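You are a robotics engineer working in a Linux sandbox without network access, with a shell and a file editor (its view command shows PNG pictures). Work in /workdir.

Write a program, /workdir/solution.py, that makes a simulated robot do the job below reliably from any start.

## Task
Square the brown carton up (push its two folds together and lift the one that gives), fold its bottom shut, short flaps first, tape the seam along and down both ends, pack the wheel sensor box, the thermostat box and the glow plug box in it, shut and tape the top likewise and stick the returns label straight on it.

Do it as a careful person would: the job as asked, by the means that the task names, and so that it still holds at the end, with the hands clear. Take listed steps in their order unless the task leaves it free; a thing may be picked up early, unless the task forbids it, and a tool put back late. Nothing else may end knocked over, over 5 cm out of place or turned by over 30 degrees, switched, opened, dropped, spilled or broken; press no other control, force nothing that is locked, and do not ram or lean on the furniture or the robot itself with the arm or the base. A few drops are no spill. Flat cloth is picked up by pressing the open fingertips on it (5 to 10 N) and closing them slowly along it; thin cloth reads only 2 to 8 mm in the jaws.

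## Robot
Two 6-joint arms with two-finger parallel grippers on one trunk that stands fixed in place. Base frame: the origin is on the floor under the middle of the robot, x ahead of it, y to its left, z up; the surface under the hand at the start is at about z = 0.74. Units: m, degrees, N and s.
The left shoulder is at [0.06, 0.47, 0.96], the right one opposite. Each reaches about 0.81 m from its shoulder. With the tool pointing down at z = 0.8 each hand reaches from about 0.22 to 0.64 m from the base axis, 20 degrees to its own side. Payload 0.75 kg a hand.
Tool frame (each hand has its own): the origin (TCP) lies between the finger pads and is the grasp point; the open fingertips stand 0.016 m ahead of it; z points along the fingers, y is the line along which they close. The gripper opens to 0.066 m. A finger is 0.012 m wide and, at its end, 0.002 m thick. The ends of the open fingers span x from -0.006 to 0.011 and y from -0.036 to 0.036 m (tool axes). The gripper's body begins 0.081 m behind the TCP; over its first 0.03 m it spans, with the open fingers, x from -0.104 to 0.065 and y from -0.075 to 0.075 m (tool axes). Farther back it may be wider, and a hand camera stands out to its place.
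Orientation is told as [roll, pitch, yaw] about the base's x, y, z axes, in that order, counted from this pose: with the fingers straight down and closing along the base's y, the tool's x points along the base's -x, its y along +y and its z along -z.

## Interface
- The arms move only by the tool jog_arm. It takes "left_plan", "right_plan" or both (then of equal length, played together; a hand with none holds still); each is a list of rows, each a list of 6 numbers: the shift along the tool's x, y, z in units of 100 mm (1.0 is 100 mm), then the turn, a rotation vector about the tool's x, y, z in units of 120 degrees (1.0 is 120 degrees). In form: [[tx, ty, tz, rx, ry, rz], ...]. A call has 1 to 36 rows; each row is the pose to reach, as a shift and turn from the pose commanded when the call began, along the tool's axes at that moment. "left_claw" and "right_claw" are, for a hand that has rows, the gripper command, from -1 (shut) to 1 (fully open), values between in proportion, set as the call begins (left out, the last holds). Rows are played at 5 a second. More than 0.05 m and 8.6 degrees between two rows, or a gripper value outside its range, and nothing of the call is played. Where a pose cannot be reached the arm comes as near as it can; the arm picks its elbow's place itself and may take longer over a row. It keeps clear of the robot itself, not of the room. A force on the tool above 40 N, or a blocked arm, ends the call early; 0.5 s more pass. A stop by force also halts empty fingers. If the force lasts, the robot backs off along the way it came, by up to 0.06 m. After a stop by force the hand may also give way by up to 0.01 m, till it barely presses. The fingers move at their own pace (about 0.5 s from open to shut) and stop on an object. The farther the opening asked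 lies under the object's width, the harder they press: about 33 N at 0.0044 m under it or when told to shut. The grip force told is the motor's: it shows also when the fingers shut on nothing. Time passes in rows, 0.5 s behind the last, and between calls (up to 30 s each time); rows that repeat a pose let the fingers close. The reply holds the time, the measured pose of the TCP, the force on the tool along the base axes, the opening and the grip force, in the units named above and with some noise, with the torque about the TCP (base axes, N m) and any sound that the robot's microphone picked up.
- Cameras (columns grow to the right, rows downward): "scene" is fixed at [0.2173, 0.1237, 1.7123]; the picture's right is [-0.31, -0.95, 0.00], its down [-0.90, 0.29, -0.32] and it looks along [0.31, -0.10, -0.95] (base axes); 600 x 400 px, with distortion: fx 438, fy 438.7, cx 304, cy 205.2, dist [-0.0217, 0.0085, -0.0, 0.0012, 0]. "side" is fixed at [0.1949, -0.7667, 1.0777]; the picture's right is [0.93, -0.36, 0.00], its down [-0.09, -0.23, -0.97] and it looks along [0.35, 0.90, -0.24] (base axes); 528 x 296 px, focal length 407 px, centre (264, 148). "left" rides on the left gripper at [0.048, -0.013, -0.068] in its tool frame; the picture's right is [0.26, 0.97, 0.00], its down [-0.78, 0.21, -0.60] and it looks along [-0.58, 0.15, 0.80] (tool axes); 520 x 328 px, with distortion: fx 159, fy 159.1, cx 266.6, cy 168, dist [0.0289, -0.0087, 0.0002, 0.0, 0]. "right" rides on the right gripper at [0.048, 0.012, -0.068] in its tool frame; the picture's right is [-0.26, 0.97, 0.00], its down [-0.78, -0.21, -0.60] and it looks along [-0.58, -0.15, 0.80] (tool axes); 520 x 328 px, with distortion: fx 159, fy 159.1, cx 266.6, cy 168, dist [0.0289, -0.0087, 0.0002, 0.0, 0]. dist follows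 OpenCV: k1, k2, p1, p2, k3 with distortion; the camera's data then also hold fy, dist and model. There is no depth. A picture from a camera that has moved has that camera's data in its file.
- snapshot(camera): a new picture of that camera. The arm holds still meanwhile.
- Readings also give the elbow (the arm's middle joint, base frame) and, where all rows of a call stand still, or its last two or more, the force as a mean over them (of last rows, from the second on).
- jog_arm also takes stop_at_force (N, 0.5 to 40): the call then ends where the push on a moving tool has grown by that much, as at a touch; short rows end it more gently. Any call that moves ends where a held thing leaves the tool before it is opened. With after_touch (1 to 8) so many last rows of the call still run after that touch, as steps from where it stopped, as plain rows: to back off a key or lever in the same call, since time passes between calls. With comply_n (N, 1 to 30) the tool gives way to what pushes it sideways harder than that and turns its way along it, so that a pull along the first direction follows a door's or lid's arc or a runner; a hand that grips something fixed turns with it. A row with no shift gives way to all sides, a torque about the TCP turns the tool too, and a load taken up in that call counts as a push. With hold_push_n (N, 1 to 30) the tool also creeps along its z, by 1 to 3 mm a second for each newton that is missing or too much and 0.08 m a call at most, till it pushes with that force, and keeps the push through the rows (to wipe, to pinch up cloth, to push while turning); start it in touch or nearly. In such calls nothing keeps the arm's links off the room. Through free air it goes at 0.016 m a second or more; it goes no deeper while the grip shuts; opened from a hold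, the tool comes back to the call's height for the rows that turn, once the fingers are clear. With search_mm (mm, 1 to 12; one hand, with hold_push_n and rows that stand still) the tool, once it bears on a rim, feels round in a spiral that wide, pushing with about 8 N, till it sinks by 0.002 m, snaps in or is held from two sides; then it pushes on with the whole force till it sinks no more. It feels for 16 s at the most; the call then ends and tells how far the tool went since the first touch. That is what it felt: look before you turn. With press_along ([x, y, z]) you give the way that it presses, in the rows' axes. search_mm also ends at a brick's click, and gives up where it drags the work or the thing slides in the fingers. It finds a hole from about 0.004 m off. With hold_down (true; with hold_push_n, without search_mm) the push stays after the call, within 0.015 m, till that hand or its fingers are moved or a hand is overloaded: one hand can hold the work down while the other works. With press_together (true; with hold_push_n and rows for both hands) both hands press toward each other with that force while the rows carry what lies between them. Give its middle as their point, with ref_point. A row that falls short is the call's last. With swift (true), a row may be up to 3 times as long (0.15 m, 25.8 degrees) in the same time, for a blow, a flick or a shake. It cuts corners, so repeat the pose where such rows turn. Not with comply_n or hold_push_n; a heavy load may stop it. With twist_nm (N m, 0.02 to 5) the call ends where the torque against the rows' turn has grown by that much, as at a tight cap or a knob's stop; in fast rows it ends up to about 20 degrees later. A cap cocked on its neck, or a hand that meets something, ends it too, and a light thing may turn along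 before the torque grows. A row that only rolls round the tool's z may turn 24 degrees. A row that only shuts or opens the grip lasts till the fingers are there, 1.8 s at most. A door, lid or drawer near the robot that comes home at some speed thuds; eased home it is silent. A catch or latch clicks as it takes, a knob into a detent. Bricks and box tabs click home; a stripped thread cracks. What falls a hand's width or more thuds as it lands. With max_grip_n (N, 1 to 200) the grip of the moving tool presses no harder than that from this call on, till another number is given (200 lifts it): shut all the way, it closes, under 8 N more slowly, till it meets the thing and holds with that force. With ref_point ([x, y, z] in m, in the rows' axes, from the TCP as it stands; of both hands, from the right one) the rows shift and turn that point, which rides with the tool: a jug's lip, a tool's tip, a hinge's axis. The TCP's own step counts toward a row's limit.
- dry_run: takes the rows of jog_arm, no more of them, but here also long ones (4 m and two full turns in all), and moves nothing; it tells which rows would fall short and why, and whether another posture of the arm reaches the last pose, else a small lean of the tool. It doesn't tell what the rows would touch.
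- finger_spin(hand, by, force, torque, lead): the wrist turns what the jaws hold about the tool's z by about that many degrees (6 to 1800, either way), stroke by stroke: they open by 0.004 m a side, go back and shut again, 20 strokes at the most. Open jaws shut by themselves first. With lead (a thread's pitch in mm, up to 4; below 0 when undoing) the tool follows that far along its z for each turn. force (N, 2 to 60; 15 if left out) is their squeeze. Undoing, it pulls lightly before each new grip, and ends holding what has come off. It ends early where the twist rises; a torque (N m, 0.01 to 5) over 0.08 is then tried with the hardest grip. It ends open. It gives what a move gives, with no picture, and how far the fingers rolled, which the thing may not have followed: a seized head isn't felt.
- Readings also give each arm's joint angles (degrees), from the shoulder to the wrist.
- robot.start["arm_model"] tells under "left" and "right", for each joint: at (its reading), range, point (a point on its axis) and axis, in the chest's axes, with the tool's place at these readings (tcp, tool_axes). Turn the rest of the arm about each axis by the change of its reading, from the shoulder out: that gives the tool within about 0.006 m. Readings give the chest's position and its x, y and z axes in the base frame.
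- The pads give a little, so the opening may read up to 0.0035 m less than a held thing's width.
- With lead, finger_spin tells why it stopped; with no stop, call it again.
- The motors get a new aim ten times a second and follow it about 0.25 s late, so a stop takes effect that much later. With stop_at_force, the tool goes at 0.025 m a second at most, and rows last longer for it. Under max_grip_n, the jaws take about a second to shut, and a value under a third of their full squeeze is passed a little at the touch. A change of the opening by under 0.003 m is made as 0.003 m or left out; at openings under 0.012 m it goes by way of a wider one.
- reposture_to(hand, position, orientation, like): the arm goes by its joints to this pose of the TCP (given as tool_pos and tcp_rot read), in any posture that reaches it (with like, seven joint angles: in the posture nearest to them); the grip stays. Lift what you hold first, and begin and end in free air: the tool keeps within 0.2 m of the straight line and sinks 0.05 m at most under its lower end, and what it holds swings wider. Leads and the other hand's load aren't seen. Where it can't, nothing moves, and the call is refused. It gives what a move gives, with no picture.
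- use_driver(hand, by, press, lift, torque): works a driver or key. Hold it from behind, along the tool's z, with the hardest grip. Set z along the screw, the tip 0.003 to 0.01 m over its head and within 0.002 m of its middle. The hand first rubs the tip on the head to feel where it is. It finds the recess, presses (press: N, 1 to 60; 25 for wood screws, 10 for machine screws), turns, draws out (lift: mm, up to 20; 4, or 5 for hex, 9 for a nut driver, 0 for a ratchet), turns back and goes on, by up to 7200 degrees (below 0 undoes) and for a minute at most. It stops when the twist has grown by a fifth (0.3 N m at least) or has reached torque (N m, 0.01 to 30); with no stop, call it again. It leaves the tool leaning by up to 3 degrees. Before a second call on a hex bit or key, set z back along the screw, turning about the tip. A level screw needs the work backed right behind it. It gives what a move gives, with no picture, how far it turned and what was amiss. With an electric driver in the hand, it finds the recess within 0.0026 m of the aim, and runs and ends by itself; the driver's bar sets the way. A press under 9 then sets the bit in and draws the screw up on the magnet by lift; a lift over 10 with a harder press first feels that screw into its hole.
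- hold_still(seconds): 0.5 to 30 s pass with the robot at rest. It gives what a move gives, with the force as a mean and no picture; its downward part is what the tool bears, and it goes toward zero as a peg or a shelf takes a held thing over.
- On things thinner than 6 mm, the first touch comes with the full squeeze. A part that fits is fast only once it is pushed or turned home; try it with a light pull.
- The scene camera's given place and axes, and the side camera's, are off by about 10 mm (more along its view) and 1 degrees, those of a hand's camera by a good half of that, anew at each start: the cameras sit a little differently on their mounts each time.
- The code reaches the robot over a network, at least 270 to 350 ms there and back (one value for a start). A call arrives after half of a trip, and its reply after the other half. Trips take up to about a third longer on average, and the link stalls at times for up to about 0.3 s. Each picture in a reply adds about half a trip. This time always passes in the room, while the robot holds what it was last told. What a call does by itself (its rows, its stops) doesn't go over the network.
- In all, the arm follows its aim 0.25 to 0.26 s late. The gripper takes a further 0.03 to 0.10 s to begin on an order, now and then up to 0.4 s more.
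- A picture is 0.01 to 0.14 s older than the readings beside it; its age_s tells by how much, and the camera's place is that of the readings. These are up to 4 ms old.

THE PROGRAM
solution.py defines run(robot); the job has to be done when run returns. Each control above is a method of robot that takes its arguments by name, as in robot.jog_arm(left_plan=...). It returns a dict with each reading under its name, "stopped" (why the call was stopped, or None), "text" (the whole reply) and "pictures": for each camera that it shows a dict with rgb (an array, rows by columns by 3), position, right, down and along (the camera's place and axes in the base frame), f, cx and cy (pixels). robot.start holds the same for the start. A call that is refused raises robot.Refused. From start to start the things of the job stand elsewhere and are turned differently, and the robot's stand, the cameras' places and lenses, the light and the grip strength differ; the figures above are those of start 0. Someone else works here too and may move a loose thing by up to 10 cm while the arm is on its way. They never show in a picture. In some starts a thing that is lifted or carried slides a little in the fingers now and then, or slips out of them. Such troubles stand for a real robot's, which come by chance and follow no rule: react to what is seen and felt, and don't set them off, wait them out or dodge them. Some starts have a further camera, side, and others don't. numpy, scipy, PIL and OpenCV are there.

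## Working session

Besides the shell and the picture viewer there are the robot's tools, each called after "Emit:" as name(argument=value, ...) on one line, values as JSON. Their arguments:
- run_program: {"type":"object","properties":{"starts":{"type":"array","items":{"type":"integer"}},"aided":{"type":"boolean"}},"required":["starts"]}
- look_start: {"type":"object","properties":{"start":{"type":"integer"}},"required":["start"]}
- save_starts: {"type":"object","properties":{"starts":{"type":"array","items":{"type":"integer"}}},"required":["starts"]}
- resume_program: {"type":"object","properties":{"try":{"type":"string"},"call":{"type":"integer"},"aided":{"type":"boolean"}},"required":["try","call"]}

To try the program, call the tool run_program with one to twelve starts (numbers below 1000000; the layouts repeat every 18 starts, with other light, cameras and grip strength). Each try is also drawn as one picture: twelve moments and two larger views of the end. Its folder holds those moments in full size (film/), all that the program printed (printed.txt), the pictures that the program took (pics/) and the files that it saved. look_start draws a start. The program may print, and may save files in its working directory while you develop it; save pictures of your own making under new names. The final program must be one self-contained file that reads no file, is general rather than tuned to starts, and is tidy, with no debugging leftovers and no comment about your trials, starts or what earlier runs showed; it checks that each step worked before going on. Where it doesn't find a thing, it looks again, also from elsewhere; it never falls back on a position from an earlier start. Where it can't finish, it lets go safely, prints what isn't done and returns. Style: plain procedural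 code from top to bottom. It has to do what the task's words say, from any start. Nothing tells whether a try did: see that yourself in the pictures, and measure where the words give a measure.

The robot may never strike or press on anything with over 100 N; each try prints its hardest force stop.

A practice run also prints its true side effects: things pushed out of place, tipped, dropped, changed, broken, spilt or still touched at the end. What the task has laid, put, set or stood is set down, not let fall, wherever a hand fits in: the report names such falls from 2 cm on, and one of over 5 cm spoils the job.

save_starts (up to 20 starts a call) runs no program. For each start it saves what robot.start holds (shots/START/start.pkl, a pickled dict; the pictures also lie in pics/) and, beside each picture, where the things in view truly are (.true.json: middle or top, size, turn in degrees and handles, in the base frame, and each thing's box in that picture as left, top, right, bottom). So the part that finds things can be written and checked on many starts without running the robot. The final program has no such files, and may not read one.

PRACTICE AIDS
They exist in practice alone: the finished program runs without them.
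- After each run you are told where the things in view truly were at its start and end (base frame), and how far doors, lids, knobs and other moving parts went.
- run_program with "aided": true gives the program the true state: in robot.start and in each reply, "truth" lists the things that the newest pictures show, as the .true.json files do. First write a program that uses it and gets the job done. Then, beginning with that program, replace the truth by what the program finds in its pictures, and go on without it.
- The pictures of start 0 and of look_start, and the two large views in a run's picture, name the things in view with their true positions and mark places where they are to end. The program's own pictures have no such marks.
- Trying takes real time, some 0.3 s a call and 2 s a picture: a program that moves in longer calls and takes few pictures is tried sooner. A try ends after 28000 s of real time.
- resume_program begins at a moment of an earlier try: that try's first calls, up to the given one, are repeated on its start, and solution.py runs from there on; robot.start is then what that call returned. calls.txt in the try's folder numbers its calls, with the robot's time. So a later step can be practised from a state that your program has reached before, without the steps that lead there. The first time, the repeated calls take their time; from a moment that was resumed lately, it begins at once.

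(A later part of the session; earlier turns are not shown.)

```bash
cd /workdir && cat src/5_carton.py src/6_seal.py
```

```text
# ---------------------------------------------------------------- squaring and turning the carton

# Where the carton stands (x, y, yaw) while it is folded, taped, packed and labelled.
WORK = (0.435, -0.05, 37)


def level_frame(state):
    """The carton's middle, and level axes with y along its seam."""
    return state[:3].copy(), spin(Z, state[YAW])


def upper_flaps():
    return FLAPS[round(cos(things["carton"].state[PITCH]))]


def sheared(state, angle):
    """The state of the lying carton once its short walls have swung to an angle."""
    other = state.copy()
    other[:3] += spin(Z, state[YAW])[:, 1] * WIDE / 2 * (cos(state[SHEAR]) - cos(angle))
    other[SHEAR] = angle
    return on_bench("carton", other)


def pin_pose(state, inward, height, dip=43):
    """The left fingertips, flat, at the edge of the lying carton's lowest flap."""
    middle, axes = level_frame(sheared(state, 90))
    spot = vec(-LONG_HINGE - FLAP + inward, -0.035, BENCH + height - middle[2])
    return compose((middle, axes), tip_at(spot, pointing(-27, dip, -90), y=0.002))


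def lifting_way(state, first, last, gap=0.0):
    """The right fingers' way as they push the right fold toward the left one and lift it."""
    middle, axes = level_frame(sheared(state, 90))
    way = []
    for angle in np.linspace(first, last, 1 + int(abs(last - first) / 4)):
        lean = np.interp(angle, (0, 20, 60, 90), (3, 15, 50, 55))
        fold = spin(X, -angle) @ vec(np.interp(angle, (60, 90), (0, 0.035)), -0.167, -0.004)
        press = vec(0, np.interp(angle, (2, 15), (0.003, 0.015)), np.interp(angle, (2, 30), (0.01, 0.003)))
        spot = vec(-0.07, -0.123, -WIDE / 2) + fold + spin(X, -max(angle, 90 - lean)) @ (press - Z * gap)
        way.append(compose((middle, axes), tip_at(spot, pointing(90, 90 - lean), x=-0.006)))
    return way


def squaring_ways(state):
    beside = lifting_way(state, state[SHEAR], state[SHEAR], 0.016)
    return {"left": [pin_pose(state, -0.016, 0.04, 47), pin_pose(state, -0.015, -0.003, 47), pin_pose(state, -0.015, 0.009)],
            "right": [shifted(beside[0], Z * 0.06)] + beside + lifting_way(state, state[SHEAR], 133)[::5]}


def room_to_square(state):
    """How much room there is for the hands and for the flat carton itself."""
    middle, axes = level_frame(state)
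    spots = middle + np.array(list(product(np.linspace(-0.137, 0.137, 9), np.linspace(-0.205, 0.205, 13), [0.01]))) @ axes.T
    return min(*[room(hand, way, 0, ("carton", *BOXES)) for hand, way in squaring_ways(state).items()],
               *[(distance(spots, block).min() - 0.009) / 2 for name in ("gun", "feeder", "leaflet") for block in blocks(name)])


def dragging_way(hand, start, end, axes):
    """Fingertips press on a spot and drag it to another. They aim beyond both, as the arm gives, more so at long reach."""
    sink = Z * np.interp(norm((start - shoulder(hand))[:2]), (0.27, 0.55), (0.006, 0.012))
    beyond = end + (end - start) * 0.01 / max(norm(end - start), 0.008)
    spots = [start + Z * 0.05, start - sink, beyond - sink, end - sink / 3, end + Z * 0.05]
    return [tip_at(spot, axes, x=0.006) for spot in spots]


def slide_flat():
    """Drag the flat carton to where there is room to square it."""
    state = things["carton"].state
    goals = [np.r_[x, y, state[2:YAW], yaw, state[SHEAR:]]
             for x, yaw, y in product((0.48, 0.47, 0.49, 0.46, 0.5), (0, -5, 3, -10, 6, 9), np.arange(-0.03, 0.06, 0.02))]
    goal = max(goals, key=lambda goal: min(room_to_square(goal), 0.003))

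    def plan():
        spots = {hand: [middle + axes @ vec(-0.02, 0.11 * SIDE[hand], 0.003) for middle, axes in map(level_frame, (state, goal))]
                 for hand in SIDE}
        return {hand: dragging_way(hand, *spots[hand], pointing(-30 * SIDE[hand], 70)) for hand in SIDE}

    for _ in range(4):
        near = (abs(state - goal)[[0, 1, YAW]] < (0.012, 0.025, 4)).all()
        if state[SHEAR] > 10 or near and room_to_square(state) > -0.003:
            return
        move(approach("carton", plan, 0.02, BOXES), step=0.008, free=True)
        state[:] = goal
        look("carton")
    raise Trouble("there is no room to square the carton")


def pin_lower_layer(state):
    """Feel for the bench, then set the left fingertips on the strip of the lowest flap that sticks out."""
    def height():
        position, axes = actual("left")
        return (position + axes @ vec(0, 0.002, 0.016))[2] - BENCH

    move({"left": pin_pose(state, -0.015, 0.01, 47)}, step=0.01, free=True)
    move({"left": pin_pose(state, -0.015, -0.007, 47)}, step=0.005)
    bench = height()
    move({"left": pin_pose(state, -0.015, bench + 0.009)}, free=True)
    move({"left": pin_pose(state, -0.01, bench + 0.0065)}, free=True)
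    inward = 0.015 * (state[SHEAR] > 20)
    move({"left": [pin_pose(state, inward + x, bench + z) for x, z in ((0.004, 0.0065), (0.01, 0), (0.007, -0.012))]}, step=0.003)


def square_up():
    """Push the right fold in against the pinned lower layer, lift it, and hold it past upright till it stays square."""
    state = things["carton"].state
    seek("carton", [sheared(state, angle) for angle in ((2,) if state[SHEAR] < 10 else (2, 45, 65, 85))])
    slide_flat()
    ways = approach("carton", lambda: squaring_ways(state), 0, BOXES)
    start, farthest = state.copy(), 134.5 if state[SHEAR] < 75 else 138
    pin_lower_layer(start)
    try:
        move({"right": ways["right"][:2]}, step=0.01, free=True)
        state[:] = sheared(start, 90)
        move({"right": lifting_way(start, start[SHEAR], farthest)}, step=0.015)
        call("hold_still", seconds=20)
        move({"right": lifting_way(start, farthest, 70)}, free=True)
    finally:
        back = -level_frame(start)[1][:, 0]
        move({"left": [meant("left", back * x + Z * z) for x, z in ((0.005, 0.014), (0.022, 0.02), (0.035, 0.07))]},
             step=0.008, free=True)
    call("hold_still", seconds=3)
    look("carton", SIDE, [sheared(start, angle) for angle in (2, 70, 90)])
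    if not 86 - job.failures < state[SHEAR] < 98:
        raise Trouble("the carton did not stay square")


def carton_way(x, y, pitch, yaw):
    """Poses that lift the carton just off the bench, turn it and set it down at a place."""
    start = things["carton"].state
    way, changing = [pose_of(start)], [0, 1, PITCH, YAW]
    for share in np.linspace(0, 1, 10):
        state = start.copy()
        state[changing] += ((x, y, pitch, yaw) - start[changing]) * np.clip(share * vec(1.2, 1.5, 1, 1.5) - [0.2, 0, 0, 0], 0, 1)
        way.append(shifted(pose_of(on_bench("carton", state)), Z * 0.014))
    return way + [shifted(way[-1], -Z * 0.015)]


def flap_hold(hand, dip, roll):
    """In the carton's axes, the pose that has the tip of an open short flap between the jaws."""
    state = things["carton"].state
    end = 1 if state[FLAPS[-1][0]] > 45 else -1
    flap = carton_blocks(state)[FLAPS[end][hand == "right"] - SHEAR - 1]
    return flap.middle + Z * end * (FLAP / 2 - 0.013), spin(Y, -state[PITCH]) @ pointing(0, dip, roll)


def carrying_ways(x, y, pitch, yaw):
    """The hands' ways to the open short flaps, with the carton to a place, and away from it."""
    def carrying_way(hand, roll, dip):
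        way = [compose(pose, flap_hold(hand, dip, roll)) for pose in carton_way(x, y, pitch, yaw)]
        back = pointing(state[YAW], dip + 20)[:, 2] * -0.055
        away = shifted(way[-1], back) if pitch % 180 else (way[-1][0] + Z * 0.045, pointing(yaw, 68, roll))
        return [shifted(way[0], back), *way, away]

    state = things["carton"].state
    dips = (22, 18, 25, 14) if pitch != state[PITCH] else (35, 45, 55) if pitch % 180 else (68, 80, 55)
    return {hand: roomiest(hand, [carrying_way(hand, *lean) for lean in product((0, 180), dips)], 0.04) for hand in SIDE}


def carry(x, y, pitch, yaw):
    """Take the carton by its open short flaps and set it down at a place."""
    state = things["carton"].state
    ways = approach("carton", partial(carrying_ways, x, y, pitch, yaw), 0.04)
    move({hand: way[:2] for hand, way in ways.items()}, step=0.01)
    try:
        grip(SIDE, 15, 0.0005, 0.008)
        move({hand: way[2:-2] for hand, way in ways.items()}, step=0.014)
        move({hand: way[-2] for hand, way in ways.items()}, step=0.005)
        state[:] = on_bench("carton", [x, y, 0, 0, pitch, yaw, *state[SHEAR:]])
    finally:
        set_jaws(SIDE, 0.03)
    move({hand: way[-1] for hand, way in ways.items()}, step=0.01, free=True)
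    look("carton", SIDE)


def stand_up(pitch):
    """Bring the carton from lying, with open flaps toward the robot, to standing at the working place."""
    state = things["carton"].state
    if state[PITCH] != pitch:
        if min(room(hand, way, 0.04) for hand, way in carrying_ways(0.41, 0, pitch, 0).items()) < 0.003:
            carry(0.49, 0.04, state[PITCH], 0)
        carry(0.41, 0, pitch, 0)
    to_work()


def shove(x, y, yaw):
    """Slide the standing carton to a place, two opposite corners of it between the open jaws."""
    state = things["carton"].state
    dips = (50, 65, 35) if state[upper_flaps()].min() > 45 else (33,)

    def shoving_way(hand, diagonal, dip):
        out = vec(diagonal, 1, 0) * SIDE[hand]
        at = tip_at(out * vec(FLANK - 0.022, END - 0.022, 0) + Z * 0.03, pointing(heading(-out), dip), -0.006)
        near = [shifted(at, out * 0.02 + Z * 0.04), shifted(at, out * 0.015)]
        start, end = level_frame(state), (vec(x, y, state[2]), spin(Z, yaw))
        return [*[compose(start, pose) for pose in near], *[compose(blend(start, end, k / 4), at) for k in range(5)],
                *[compose(end, pose) for pose in near[::-1]]]

    def plan():
        options = [{hand: roomiest(hand, [shoving_way(hand, diagonal, dip) for dip in dips], 0.066) for hand in SIDE}
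                   for diagonal in (1, -1)]
        return max(options, key=lambda ways: min(0, *[room(hand, way, 0.066) for hand, way in ways.items()]))

    move(approach("carton", plan, 0.066), step=0.008, turn=3, free=True)
    state[[0, 1, YAW]] = x, y, yaw
    look("carton", SIDE)


def to_work():
    state = things["carton"].state
    for _ in range(3):
        if norm(state[:2] - WORK[:2]) < 0.02 and abs(state[YAW] - WORK[2]) < 6:
            return
        if state[upper_flaps()].max() < 20:
            carry(*WORK[:2], state[PITCH], WORK[2])
        else:
            shove(*WORK)
    raise Trouble("the carton does not get to the working place")


def lay_down():
    """Take the carton, its bottom up, between the fingertips of both hands and lay it with its open top toward the robot."""
    state = things["carton"].state

    def squeeze(hand, depth):
        axes = pointing(-90 * SIDE[hand], 8 * (hand == "right"))
        spot = tip_at(vec(-0.042, SIDE[hand] * (WALL - depth), 0.012), axes)
        return compose((np.zeros(3), spin(Y, -180)), spot)

    def plan():
        way = carton_way(0.48, 0.03, 270, 0)
        return {hand: [compose(way[0], squeeze(hand, -0.025))] + [compose(pose, squeeze(hand, 0.0055)) for pose in way]
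                + [compose(way[-1], squeeze(hand, -0.025))] for hand in SIDE}

    shove(0.43, 0, 15)
    ways = approach("carton", plan, 0.045)
    move({hand: way[:2] for hand, way in ways.items()}, step=0.005)
    move({hand: way[2:-2] for hand, way in ways.items()}, step=0.012)
    move({hand: way[-2:] for hand, way in ways.items()}, step=0.006, free=True)
    state[:] = on_bench("carton", [0.48, 0.03, 0, 0, 270, 0, *state[SHEAR:]])
    look("carton")
# ---------------------------------------------------------------- folding and taping

GUN_GRIP = vec(0.182, 0.033, 0.007), spin(Z, 180)
# How far the roller runs down each end wall: on the top, not onto the bottom's strip, where the tape would tear.
TAIL = 0.047


def at_carton(spot, axes, x=0.0):
    """The tool pose with the fingertips at a spot, all in the carton's level axes."""
    return compose(level_frame(things["carton"].state), tip_at(spot, axes, x))


def fingertips(hand):
    """Where a hand's fingertips are, in the carton's level axes."""
    position, axes = compose(inverse(level_frame(things["carton"].state)), actual(hand))
    return position + axes @ vec(0.006, 0, 0.016)


def beside_flap(hinge, angle, radius, gap):
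    """A spot outside a flap that is folded in by an angle."""
    out = unit(hinge * [1, 1, 0])
    return hinge + (Z * cos(angle) - out * sin(angle)) * radius + (out * cos(angle) + Z * sin(angle)) * gap


def fold_short_flaps():
    """Fold both short flaps far in and hold them there, so that they spring back only to level."""
    def push(hand, angle, gap=0.002):
        spot = beside_flap(vec(0, END * SIDE[hand], SHORT_HINGE), angle, np.interp(angle, (90, 135), (0.06, 0.04)), gap)
        axes = pointing(-90 if hand == "left" else 60, np.interp(angle, (0, 90, 150), (55, 60, 75)))
        return at_carton(spot + X * 0.015 * (hand == "right"), axes, np.interp(angle, (30, 60), (-0.006, 0.006)))

    def plan():
        return {hand: [push(hand, 0, 0.03)] + [push(hand, angle) for angle in range(0, 161, 5)] for hand in SIDE}

    seek("carton")
    to_work()
    move(approach("carton", plan, 0, BOXES))
    call("hold_still", seconds=12)
    move({hand: [push(hand, angle) for angle in range(150, 49, -10)] + [push(hand, 40, 0.06)] for hand in SIDE}, free=True)
    state, flaps = things["carton"].state, upper_flaps()[:2]
    state[flaps] = 93
    scan_flaps(look("carton", SIDE), flaps)
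    if state[flaps].min() < 84:
        raise Trouble("a short flap springs up again")


def fold_long_flaps():
    """Fold both long flaps shut, the nearer one ahead, so that the open left hand ends up holding down both."""
    def push(hand, angle, gap=0.0):
        gap += np.interp(angle, (0, 90), (0.002, -0.003))
        if hand == "left":
            spot = beside_flap(vec(FLANK, 0, LONG_HINGE), angle, 0.063, gap) + vec(-0.024, 0.07, 0)
            return at_carton(spot - X * np.interp(angle, (40, 80), (0, slide)), pointing(-90, 50), 0.006)
        spot = beside_flap(vec(-FLANK, 0, LONG_HINGE), np.interp(angle, (0, 20, 55), (0, 20, 90)),
                           np.interp(angle, (30, 55), (0.063, 0.04)), gap + 0.004)
        return at_carton(spot + Y * 0.07, pointing(0, 45))

    def plan():
        return {hand: [shifted(push(hand, 0, 0.02), Z * 0.05), push(hand, 0, 0.02)]
                + [push(hand, angle) for angle in range(0, 91, 5)] for hand in SIDE}

    state = things["carton"].state
    # An empty carton slides a little before its unbroken creases give.
    slide = 0.012 if state[PITCH] == 180 and state[upper_flaps()[2:]].max() < 20 else 0
    set_jaws(["left"], 0.048)
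    set_jaws(["right"], 0)
    move(approach("carton", plan, None))
    state[upper_flaps()] = 90
    move({"left": push("left", 90, -0.007)}, step=0.004)
    move({"right": [push("right", 90, 0.02), push("right", 20, 0.05)]}, step=0.01, free=True)
    look("carton", SIDE)
    across, _, height = fingertips("left")
    if abs(across) > 0.02 or height > LID + 0.009:
        raise Trouble("the long flaps do not lie shut under the left hand")


def raising_path(gun, lean=0):
    """Postures that grip the lying gun and tip it up on its roller, the wrist bending in the arm's own plane."""
    start, axes = compose(gun, GUN_GRIP)
    across = unit(np.cross(Z, start - shoulder("right")))
    foot = (vec(0, 0, 0.029) - GUN_GRIP[0]) @ GUN_GRIP[1]
    way = []
    for angle in np.linspace(lean, 74, 13):
        turned = spin(across, -angle) @ axes @ spin(Z, min(35, 0.65 * angle))
        position = gun[0] + Z * (0.011 * sin(angle) - 0.029) - turned @ foot
        way.append((position - across * (across @ (position - start)), turned))
    way += [shifted(way[-1], Z * height) for height in (0.01, 0.02, 0.04, 0.06, 0.08, 0.1)]
    return postures_along("right", way, posture_near("right", way[0], vec(0, 30, 70, 0, 80, 0)))


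def gun_way(gun, lean=0):
    """The way down to the lying gun's handle, with the hand leaning toward the robot."""
    position, axes = compose(gun, GUN_GRIP)
    axes = spin(gun[1][:, 0], -lean) @ axes
    return [(position - axes[:, 2] * 0.05, axes), (position, axes)]


def take_gun():
    def plan():
        return {"right": roomiest("right", [gun_way(place("gun"), lean) for lean in range(0, 41, 8)], 0.05, ["gun"])}

    way = approach("gun", plan, 0.05)["right"]
    move({"right": way}, step=0.008)
    grip(["right"], 200, 0.017, 0.034)
    hold("right", "gun", 3)
    set_pose(things["gun"].state, inverse(GUN_GRIP))
    path = raising_path(things["gun"].home, norm(turn_between(way[1][1], gun_way(things["gun"].home)[1][1])))
    swing("right", path[:13])
    arm["right"].weight = 5
    swing("right", path[13:])
    settle("right")


def put_gun_back():
    """Lay the gun where it lay, or as near to there as the upright hand reaches."""
    homes = [shifted(things["gun"].home, -X * nearer) for nearer in np.arange(0, 0.15, 0.005)]
    home = max(homes, key=lambda home: room("right", gun_way(home), 0.05) > 0)
    path = raising_path(home)
    travel("right", path[-1])
    swing("right", path[:11:-1])
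    arm["right"].weight = 3
    swing("right", path[11::-1])
    unhold("gun")
    set_pose(things["gun"].state, home)
    set_jaws(["right"], 0.045)
    move({"right": meant("right", Z * 0.06)}, free=True)
    look("gun", ["right"])


def roller_pose(y, z, facing, pitch, gap=0.0, force=0.0, pry=0.0):
    """The tool pose that has the gun's roller at a gap from, or pressing on, a spot along the seam or under it.

    facing is the way that the carton faces there, pitch that of the handle, both about the axis across the seam.
    To press on an end wall, the hand twists further by pry, as the handle first levers the jaws apart.
    """
    normal, handle = vec(0, sin(facing), cos(facing)), vec(0, cos(pitch), sin(pitch))
    roller = vec(0, y, LID + z) + normal * (ROLLER + gap)
    position, axes = compose((roller, np.c_[handle, np.cross(X, handle), X]), inverse(pose_of(things["gun"].state)))
    give = normal * force * vec(0, 0.0014, 0.001)
    twist = np.cross(roller - position, normal * force) * 5 + X * pry * normal[1]
    return compose(level_frame(things["carton"].state), (position - give, spin(-twist) @ axes))


def guide_roller(*stops, **options):
    move({"right": [roller_pose(*stop) for stop in stops]}, step=0.006, turn=2.5, **options)


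def start_tape():
    """Press the tape's end on the right wall, harder if need be, till it unwinds. Give the twist that this took."""
    first = np.interp(link.now["right_finger_force"], (22, 33, 43), (17, 8, 4))
    for pry in first + vec(0, 4, 8):
        look_in_hand("gun", ("scene", "left"))
        guide_roller((-WALL, -0.02, -90, 95, 0.02), (-WALL, -TAIL - 0.004, -90, 95, 0.015), (-WALL, -TAIL, -90, 95, 0.009), free=True)
        link.heard = ""
        guide_roller(*[(-WALL, z, -90, 95, 0, 5, pry) for z in (-TAIL, 0.03 - TAIL)])
        if "rip" in link.heard:
            return pry
        guide_roller((-WALL, 0.03 - TAIL, -90, 95, 0.02), free=True)
    raise Trouble("the tape does not take hold")


def end_tape(first):
    """Roll the tape down the left wall, harder if need be, and tip the gun till its blade cuts it."""
    low = -TAIL - 0.006 * (things["carton"].state[PITCH] == 180)
    for high, pitch, pry in zip((-0.019, -0.026, -0.033), (30, 27, 24), first + vec(0, 4, 8)):
        guide_roller((WALL, high, 90, pitch, 0.005), free=True)
        link.heard = ""
        guide_roller((WALL, high, 90, pitch, -0.005), *[(WALL, z, 90, pitch, 0, 6, pry) for z in (high, low)])
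        guide_roller((WALL, low, 90, 36, 0, 5, pry))
        if "rip" in link.heard:
            break
        guide_roller((WALL, low, 90, 38, 0.005), (WALL, high, 90, 38, 0.005))
    for pitch in (43, 50, 57, 64, 71):
        if not link.heard.endswith("snap"):
            guide_roller((WALL, low, 90, pitch, 0, 5, pry))
    guide_roller((WALL, low, 90, 60, 0.024), (WALL, 0.04, 90, 63, 0.024), (-0.02, 0.05, 90, 75), free=True)


def draw_tape():
    """Roll tape up the right end, along the seam and down the left end, and cut it there."""
    def steadying_pose(height):
        return at_carton(vec(0.07, 0.06, LID + height), pointing(-152, 48), 0.006)

    begin_way("right", [roller_pose(-WALL, 0.03, -90, 95, 0.03), roller_pose(-WALL, -TAIL, -90, 95, 0.015)])
    look("carton", ["left"])
    pry = start_tape()
    guide_roller((-WALL, 0, -90, 95, 0, 5, pry), (-WALL, 0.004, -80, 92, 0.003), free=True)
    look_in_hand("gun", ("scene", "left"))
    guide_roller((-WALL, 0.003, -75, 92, 0.003), (-WALL, 0, -40, 88, 0.005), (0.012 - WALL, 0, 0, 85, 0.004),
                 (0.014 - WALL, 0, 0, 85, 0, 15), (-0.03, 0, 0, 80, 0, 15))
    move({"left": meant("left", Z * 0.03)}, free=True)
    move({"left": steadying_pose(0.02)}, jaws=0)
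    move({"left": steadying_pose(-0.012)}, step=0.005)
    guide_roller((WALL, 0, 0, 78, 0, 15))
    guide_roller((WALL, 0, 45, 75), (WALL, 0, 60, 70, 0.004), free=True)
    look_in_hand("gun", ["scene"])
    guide_roller((WALL, 0, 80, 60, 0.004), (WALL, -0.012, 90, 30, 0.004))
    end_tape(0.9 * pry)
    move({"left": meant("left", Z * 0.04)}, free=True)


def tape_share(views, start, end, facing):
    """The share of a line on the carton, given in its level axes, that is redder than the card to its sides."""
    middle, axes = level_frame(things["carton"].state)
    spots = np.linspace(start, end, 20)[:, None] + np.outer([-0.014, -0.01, 0.01, 0.014, -0.039, -0.035, 0.035, 0.039], X)
    points, taped = middle + spots @ axes.T, np.zeros(len(spots), bool)
    for view in views:
        lab = sample(view.lab, project(view, points))
        redness, uncovered = lab[..., 1] / (lab[..., 0] + 16), lab[..., 2] > 6
        card = redness[:, 4:][uncovered[:, 4:]]
        if card.size > 10 and (eye(view)[0] - points[0, 0]) @ axes @ facing > 0.02:
            taped |= (redness * uncovered)[:, :4].mean(axis=1) > np.median(card) + 0.15
    return taped.mean()


def seam_share(views):
    return tape_share(views, (0, 0.01 - WALL, LID), (0, WALL - 0.01, LID), Z)


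def check_tape():
    """Look at the seam and at both ends."""
    for hand, side in SIDE.items():
        ways = [[at_carton(vec(0, 0.155 * side, 0.05), pointing(-90 * side - turn, dip))]
                for turn, dip in product((0, 15, -15), (80, 65, 95))]
        begin_way(hand, roomiest(hand, ways, 0.066, ()), 0.066, ())
    views = look("carton", SIDE)
    ends = [tape_share(views, (0, s * WALL, LID - 0.008), (0, s * WALL, LID - 0.035), s * Y) for s in (1, -1)]
    if min(seam_share(views), *ends) < 0.9:
        raise Trouble("the tape does not lie all along the seam and down both ends")


def seal():
    """Shut the long flaps of the carton's upper end and tape them."""
    state, flaps = things["carton"].state, upper_flaps()[2:]
    if job.failures:
        clear_away()
        seek("gun")
        guesses = np.tile(state, (3, 1))
        guesses[:, flaps] = [0], [52], [90]
        seek("carton", list(guesses))
        views = [snapshot("scene")]
        if seam_share(views) > 0.3:
            state[flaps] = 90
        else:
            state[flaps] = 40
            scan_flaps(views, flaps)
        to_work()
    fold_long_flaps()
    take_gun()
    draw_tape()
    put_gun_back()
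    check_tape()
```

```bash
cd /workdir && cat src/7_pack.py src/8_job.py
```

```text
# ---------------------------------------------------------------- packing

FLOOR = BENCH + 2 * BOARD
# The boxes lie side by side along the seam: at the near wall, at the far wall, and the last between them.
SLOTS = dict(zip(BOXES, (-1, 1, 0)))


def box_opening(name):
    return min(BOXES[name][1][1] + 0.016, 0.066)


def picking_way(name):
    """The best way to come down on a box, and the room that it has."""
    state, height = things[name].state, BOXES[name][1][2] / 2 + (-0.004 if SLOTS[name] else 0.003)
    poses = [(state[:3] + Z * height, pointing(state[YAW] + turn, 70)) for turn in (0, 180)]
    ways = [[shifted(pose, Z * 0.055), pose] for pose in poses]
    return max([(way, room("left", way, box_opening(name), [name])) for way in ways], key=lambda pair: pair[1])


def freeing_shift(name):
    """The shortest shift that brings a box to where the hand has reach and room to take it."""
    state, own = things[name].state, blocks(name)[0]
    rim = own.middle + (np.array(list(product(np.linspace(-1, 1, 7), (-1, 0, 1), [0]))) * own.half) @ own.axes.T
    others = [block for other in things if other != name for block in blocks(other)]
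    for far, turn in product((0.03, 0.06, 0.09, 0.13, 0.18), range(0, 360, 30)):
        shift = spin(Z, state[YAW] + turn) @ X * far
        clear = np.min([distance(rim + np.linspace(0 * X, shift, 9)[:, None], block).min(axis=1) for block in others], axis=0)
        state[:3] = own.middle + shift
        good = clear.min() > min(clear[0] - 0.001, 0.005) and state[0] > min(own.middle[0], 0.37) and picking_way(name)[1] > 0.008
        state[:3] = own.middle
        if good:
            return shift
    raise Trouble(f"there is no way to get at the {name}")


def drag_box(name):
    state = things[name].state

    def plan():
        shift = freeing_shift(name)
        spot = state[:3] + Z * BOXES[name][1][2] / 2 - unit(shift) * 0.006
        ways = [dragging_way("left", spot, spot + shift, pointing(heading(spot - shoulder("left")) + turn, dip))
                for turn, dip in product((0, 30, -30), (60, 80, 50, 40))]
        return {"left": roomiest("left", ways, 0.015, [name])}

    ways = approach(name, plan, 0.015)
    if picking_way(name)[1] < 0.001:
        move(ways, step=0.008, free=True)
        state[:3] += ways["left"][-1][0] - ways["left"][0][0]


def take_box(name):
    for _ in range(5):
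        way, space = picking_way(name)
        if space < 0.001:
            drag_box(name)
        else:
            begin_way("left", way, box_opening(name), [name])
        look(name, ["left"])
        way, space = picking_way(name)
        if space > -0.001 and alike(way[0], meant("left")):
            move({"left": way}, step=0.005, jaws=box_opening(name), stop_at_force=22 + 4 * job.failures)
            grip(["left"], 14, BOXES[name][1][1] - 0.006, BOXES[name][1][1] + 0.004)
            hold("left", name, 1)
            move({"left": shifted(way[0], Z * 0.02)}, free=True)
            return
    raise Trouble(f"the {name} cannot be taken")


def entering_way(hand, pose):
    """The way into the open carton, down to a pose."""
    home = unit((shoulder(hand) - pose[0]) * [1, 1, 0])
    return [shifted(pose, Z * (BENCH + height - pose[0][2]) + home * back) for height, back in ((0.25, 0.05), (0.16, 0))] + [pose]


def in_carton(name):
    """The corners of a box, in the carton's level axes."""
    position, axes = compose(inverse(level_frame(things["carton"].state)), place(name))
    return position + (list(product((-0.5, 0.5), repeat=3)) * BOXES[name][1]) @ axes.T


def middle_gap():
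    """From where to where, across the carton, the first two boxes leave room for the third."""
    near, far, _ = BOXES
    return vec(in_carton(near)[:, 0].max(), in_carton(far)[:, 0].min())


def look_inside(names):
    """Look straight down into the carton and find some boxes on its floor."""
    rest("right")
    ways = [[at_carton(vec(0, 0.05, 0.17), pointing(-90, 70, roll))] for roll in (160, -160, 145, -145)]
    begin_way("left", roomiest("left", ways, 0.066, ()), 0.066, ())
    views = look("carton", ["left"])[1:]
    middle, axes = level_frame(things["carton"].state)
    for name in names:
        x, y, _ = middle + axes[:, 0] * SLOTS[name] * 0.05
        guess = vec(x, y, FLOOR + BOXES[name][1][2] / 2, 0, 0, heading(axes[:, 1]))
        if not locate(views, name, [guess], (0.05, 0.05, 30), 0.33):
            raise Trouble(f"the {name} is not seen in the carton")


def work_inside(hand, spots, dips, roll, lean):
    """Take the shut fingertips through some spots in the carton, leaning so that the hand stays in its middle."""
    def way_at(dip):
        poses = [at_carton(vec(x, y, z), spin(Y, np.clip(-550 * x, -lean, lean)) @ pointing(-90, dip + 200 * y, roll), 0.006)
                 for x, y, z in spots]
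        return entering_way(hand, poses[0]) + poses[1:-1] + entering_way(hand, poses[-1])[::-1]

    rest("right" if hand == "left" else "left")
    way = roomiest(hand, map(way_at, dips), 0, ("carton", *BOXES))
    begin_way(hand, way, 0, ("carton", *BOXES))
    move({hand: way[:3]}, step=0.015, free=True)
    move({hand: way[2:-2]}, step=0.006, turn=4)
    move({hand: way[-2:]}, free=True)
    look_inside(job.placed)


def spread_boxes(width):
    """Push the two packed boxes to the long walls, each near both its ends."""
    look_inside(job.placed)
    for beyond in (0.001, 0.004, 0.008):
        if np.diff(middle_gap()) > width + 0.009:
            return
        spots = [(middle_gap().mean(), 0)]
        for name, along in zip(np.repeat(job.placed, 2), (-0.024, 0.016, 0.012, -0.02)):
            x, y = SLOTS[name] * (WIDE / 2 - BOXES[name][1][1] + beyond), in_carton(name)[:, 1].mean() + along
            spots += [(x / 3, y), (x, y), (x / 3, y)]
        work_inside("left", [(x, y, -0.028) for x, y in spots + [(0, 0)]], (68, 64, 60), roll=0, lean=20)
    if np.diff(middle_gap()) < width + 0.004:
        raise Trouble("there is no room for the last box")


def centre_boxes():
    """Draw the boxes by their ends to the middle of the seam, clear of where the short flaps swing."""
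    def overhang(name):
        corners = in_carton(name)
        swept = np.sqrt(FLAP**2 - (SHORT_HINGE - corners[:, 2].max())**2)
        return abs(corners[:, 1]).max() + swept - END - 0.002 * job.failures

    if job.failures:
        look_inside(BOXES)
    for beyond, name in product((0.001, 0.002, 0.004), BOXES):
        if overhang(name) > -0.003:
            x, y, z = in_carton(name).mean(axis=0).clip(-0.039, 0.039)
            end = np.sign(y) * (BOXES[name][1][0] / 2 + 0.016 - beyond)
            start = end + y + np.sign(y) * 0.007
            down = [(0, np.sign(y) * 0.045, 0.012), (x, start, 0.012), (x, start, z + 0.004)]
            work_inside("right", [*down, (x, end, z + 0.004), *down[::-1]], vec(92, 95, 98) + 4 * np.sign(y),
                        roll=180 * (y < 0), lean=14)
    if max(map(overhang, BOXES)) > 0:
        raise Trouble("a box lies in the way of the short flaps")


def put_in(name):
    """Set the held box down in its slot. Near a wall it is tilted, and the hand dodges round the flap's edge."""
    state, size, side = things[name].state, BOXES[name][1], SLOTS[name]

    def plan():
        middle, axes = level_frame(things["carton"].state)
        spot = middle * [1, 1, 0] + axes @ vec(across + sin(17 * side) * (size[2] / 2 - 0.004), 0.006 if side < 0 else 0.001, 0)
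        spot[2] = FLOOR + lift + (size[2] * cos(17 * side) + size[1] * abs(sin(17 * side))) / 2
        poses = [compose((spot, axes @ spin(Y, -17 * side) @ spin(Z, turn)), inverse(pose_of(state))) for turn in (90, -90)]
        *above, pose = entering_way("left", min(poses, key=lambda pose: pose[1][:, 2] @ axes[:, 1]))
        dodge = [shifted(pose, axes @ vec(-side * x, 0, z)) for x, z in ((0, 0.09), (0.014, 0.068), (0.014, 0.042))]
        return {"left": [*above, *dodge, pose]}

    across, lift, play = (0.028 * side, 0.002, 0.01) if side else (middle_gap().mean(), 0.01, 0.006)
    approach("carton", plan, None, BOXES)
    look_in_hand(name)
    way = plan()["left"]
    move({"left": way}, step=0.009)
    if actual("left")[0][2] > way[-1][0][2] + 0.013:
        move({"left": way[1::-1]}, step=0.012, free=True)
        raise Trouble(f"the {name} does not get down to the carton's floor")
    unhold(name)
    set_jaws(["left"], size[1] + play)
    move({"left": way[1::-1]}, step=0.012, free=True)


def pack(name):
    state = things[name].state
    if not things[name].holder:
        seek("carton")
        to_work()
        rest("right")
        seek(name, [on_bench(name, [*state[:2], 0, 0, 0, state[YAW]])])
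        if (abs(in_carton(name).mean(axis=0)[:2]) > (FLANK, END)).any():
            if not SLOTS[name]:
                spread_boxes(BOXES[name][1][1])
            take_box(name)
    if things[name].holder:
        put_in(name)
    look_inside([*job.placed, name])
    job.placed.append(name)


# ---------------------------------------------------------------- the label

def take_label():
    """Pinch the label where it sticks out of the feeder, and draw it off."""
    def plan():
        ways = []
        for azimuth in (90, 100, 70, 50):
            out = max(-0.03 * cos(azimuth), 0.016 * cos(azimuth)) + 0.002 * job.failures
            pose = vec(-0.049 - out, -0.032, 0), pointing(azimuth, 12, 90)
            shifts = [vec(-0.004, -0.04, 0.004), vec(0, -0.012, 0), 0 * X, vec(-0.004, 0, 0.004), vec(0, 0, 0.04), vec(0.04, 0, 0.11)]
            ways.append([compose(place("label"), shifted(pose, shift)) for shift in shifts])
        return {"right": roomiest("right", ways, 0.03, ("label", "feeder"))}

    way = approach("label", plan, 0.03, ["feeder"])["right"]
    move({"right": way[:2]}, step=0.008, free=True)
    move({"right": way[2]}, step=0.005)
    grip(["right"], 200, -1, 0.004)
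    hold("right", "label", 0)
    move({"right": way[3:]}, step=0.008, free=True)


def lay_label():
    """Lay the label on the nearer top flap, along the seam, and pin it there while the right fingers slide off it."""
    def lay(height, aside=0.0):
        pose = vec(-0.042 - aside, -min(height, 0.04)**2 / 0.22, LID + height), spin(Z, -88.5)
        return compose(compose(level_frame(things["carton"].state), pose), pinch)

    def plan():
        spots = [(0.07, 0.03, 0.06), (-0.04, -0.035, 0.03), (-0.04, -0.035, -0.012), (-0.04, -0.035, 0.012),
                 (-0.04, 0, 0.015), (-0.04, 0, -0.012), (-0.04, 0, 0.03)]
        ways = [[at_carton(Z * LID + spot, pointing(azimuth, 52), 0.006) for spot in spots] for azimuth in range(-135, -100, 10)]
        return {"right": [lay(0.1), lay(0.011)], "left": roomiest("left", ways, 0)}

    pinch = inverse(pose_of(things["label"].state))
    set_jaws(["left"], 0)
    pinning = approach("carton", plan, None)["left"]
    move({"right": lay(0.06)}, free=True)
    move({"right": [lay(height) for height in (0.04, 0.03, 0.02, 0.011)]}, step=0.004)
    unhold("label")
    job.placed.append("label")
    move({"left": pinning[:-1]}, step=0.008)
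    move({"right": lay(0.015)}, jaws=0.013, pause=3)
    move({"right": [lay(0.015, 0.04), lay(0.05, 0.08)]}, step=0.004, free=True)
    move({"left": pinning[-1]}, step=0.008, free=True)
    rest("right")


def label_on_lid():
    middle, axes = level_frame(things["carton"].state)
    return vec(*middle + axes @ vec(-0.042, 0, LID), 0, 0, heading(-axes[:, 1]))


def stick_label():
    """Bring the label to the carton and press it on all over."""
    def plan():
        spots = [(-0.05, 0.05), *product(np.linspace(-0.05, 0.05, 7), (0.012, -0.01, 0.012)), (0.05, 0.07)]
        return {"left": [at_carton(vec(-0.042, y, LID + height), pointing(-90, 55), 0.006) for y, height in spots]}

    label = things["label"]
    if not label.holder:
        clear_away()
        seek("carton")
        seek("label", label.home and [vec(*label.home[0], 0, 0, heading(label.home[1][:, 0])), label_on_lid()])
        if label.state[2] < label_on_lid()[2] - 0.01:
            take_label()
    if label.holder:
        lay_label()
    label.state[:] = label_on_lid()
    move(approach("carton", plan, 0.03, ["label"]), step=0.008, free=True)
    set_jaws(["left"], 0.066)
    look("carton", ["left"])
    look("label", ["left"], [label_on_lid()])
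    if abs(wrap(label.state[YAW] - label_on_lid()[YAW], 180)) > 5:
        print("The label is stuck on, but askew.")
# ---------------------------------------------------------------- the job

def turned_states(*pitches):
    state = things["carton"].state
    return [on_bench("carton", [*state[:PITCH], pitch, *state[YAW:]]) for pitch in pitches]


def stand_bottom_up():
    seek("carton", turned_states(90, 180))
    stand_up(180)


def turn_over():
    seek("carton", turned_states(180, 270, 360))
    if things["carton"].state[PITCH] == 180:
        lay_down()
    stand_up(360)


def clear_away():
    for hand in SIDE:
        rest(hand)


TRIES = 5
STEPS = [("finding the things", survey),
         ("squaring the carton", square_up),
         ("standing it bottom up", stand_bottom_up),
         ("folding the bottom's short flaps", fold_short_flaps),
         ("shutting and taping the bottom", seal),
         ("turning the carton over", turn_over),
         *[(f"packing the {name}", partial(pack, name)) for name in BOXES],
         ("centring the boxes", centre_boxes),
         ("folding the top's short flaps", fold_short_flaps),
         ("shutting and taping the top", seal),
         ("sticking the label on", stick_label),
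         ("taking the hands clear", clear_away)]


def back_off():
    """After trouble, note what the hands have lost, take the empty ones away and put the gun back."""
    call("hold_still", seconds=2)
    for name, held in things.items():
        if held.holder and name != "label" and opening(held.holder) < 0.01:
            unhold(name)
            held.state[2:YAW] = AREAS[name][0][2:YAW]
    for hand in SIDE:
        if not len(arm[hand].held):
            withdraw(hand)
    if "gun" in things and things["gun"].holder:
        put_gun_back()


def put_back(name):
    """Set a held box or the label down where it was taken."""
    hand = things[name].holder
    pose = compose(things[name].home, inverse(pose_of(things[name].state)))
    way = [shifted(pose, Z * 0.06), pose]
    begin_way(hand, way, None, ["feeder"])
    move({hand: way}, step=0.008)
    unhold(name)
    set_jaws([hand], opening(hand) + 0.016)
    move({hand: way[0]}, free=True)


def attempt(title, action):
    """Do something, and tell whether it worked."""
    try:
        action()
    except (Trouble, link.robot.Refused) as trouble:
        print(f"Trouble while {title}: {trouble}.")
        return False
    return True


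def work_through(steps):
    for index, (title, step) in enumerate(steps):
        for job.failures in range(TRIES):
            if attempt(title, step):
                break
            if not attempt("backing off", back_off):
                attempt("backing off", back_off)
        else:
            for name in [name for name in things if things[name].holder]:
                attempt(f"putting the {name} back", put_gun_back if name == "gun" else partial(put_back, name))
            attempt("taking the hands clear", clear_away)
            print("Not done:", ", ".join(title for title, _ in steps[index:]))
            return
    print("The carton is packed, taped and labelled.")


def run(robot):
    link.robot = robot
    link.now.update(robot.start)
    for hand in SIDE:
        settle(hand)
    work_through(STEPS)
```

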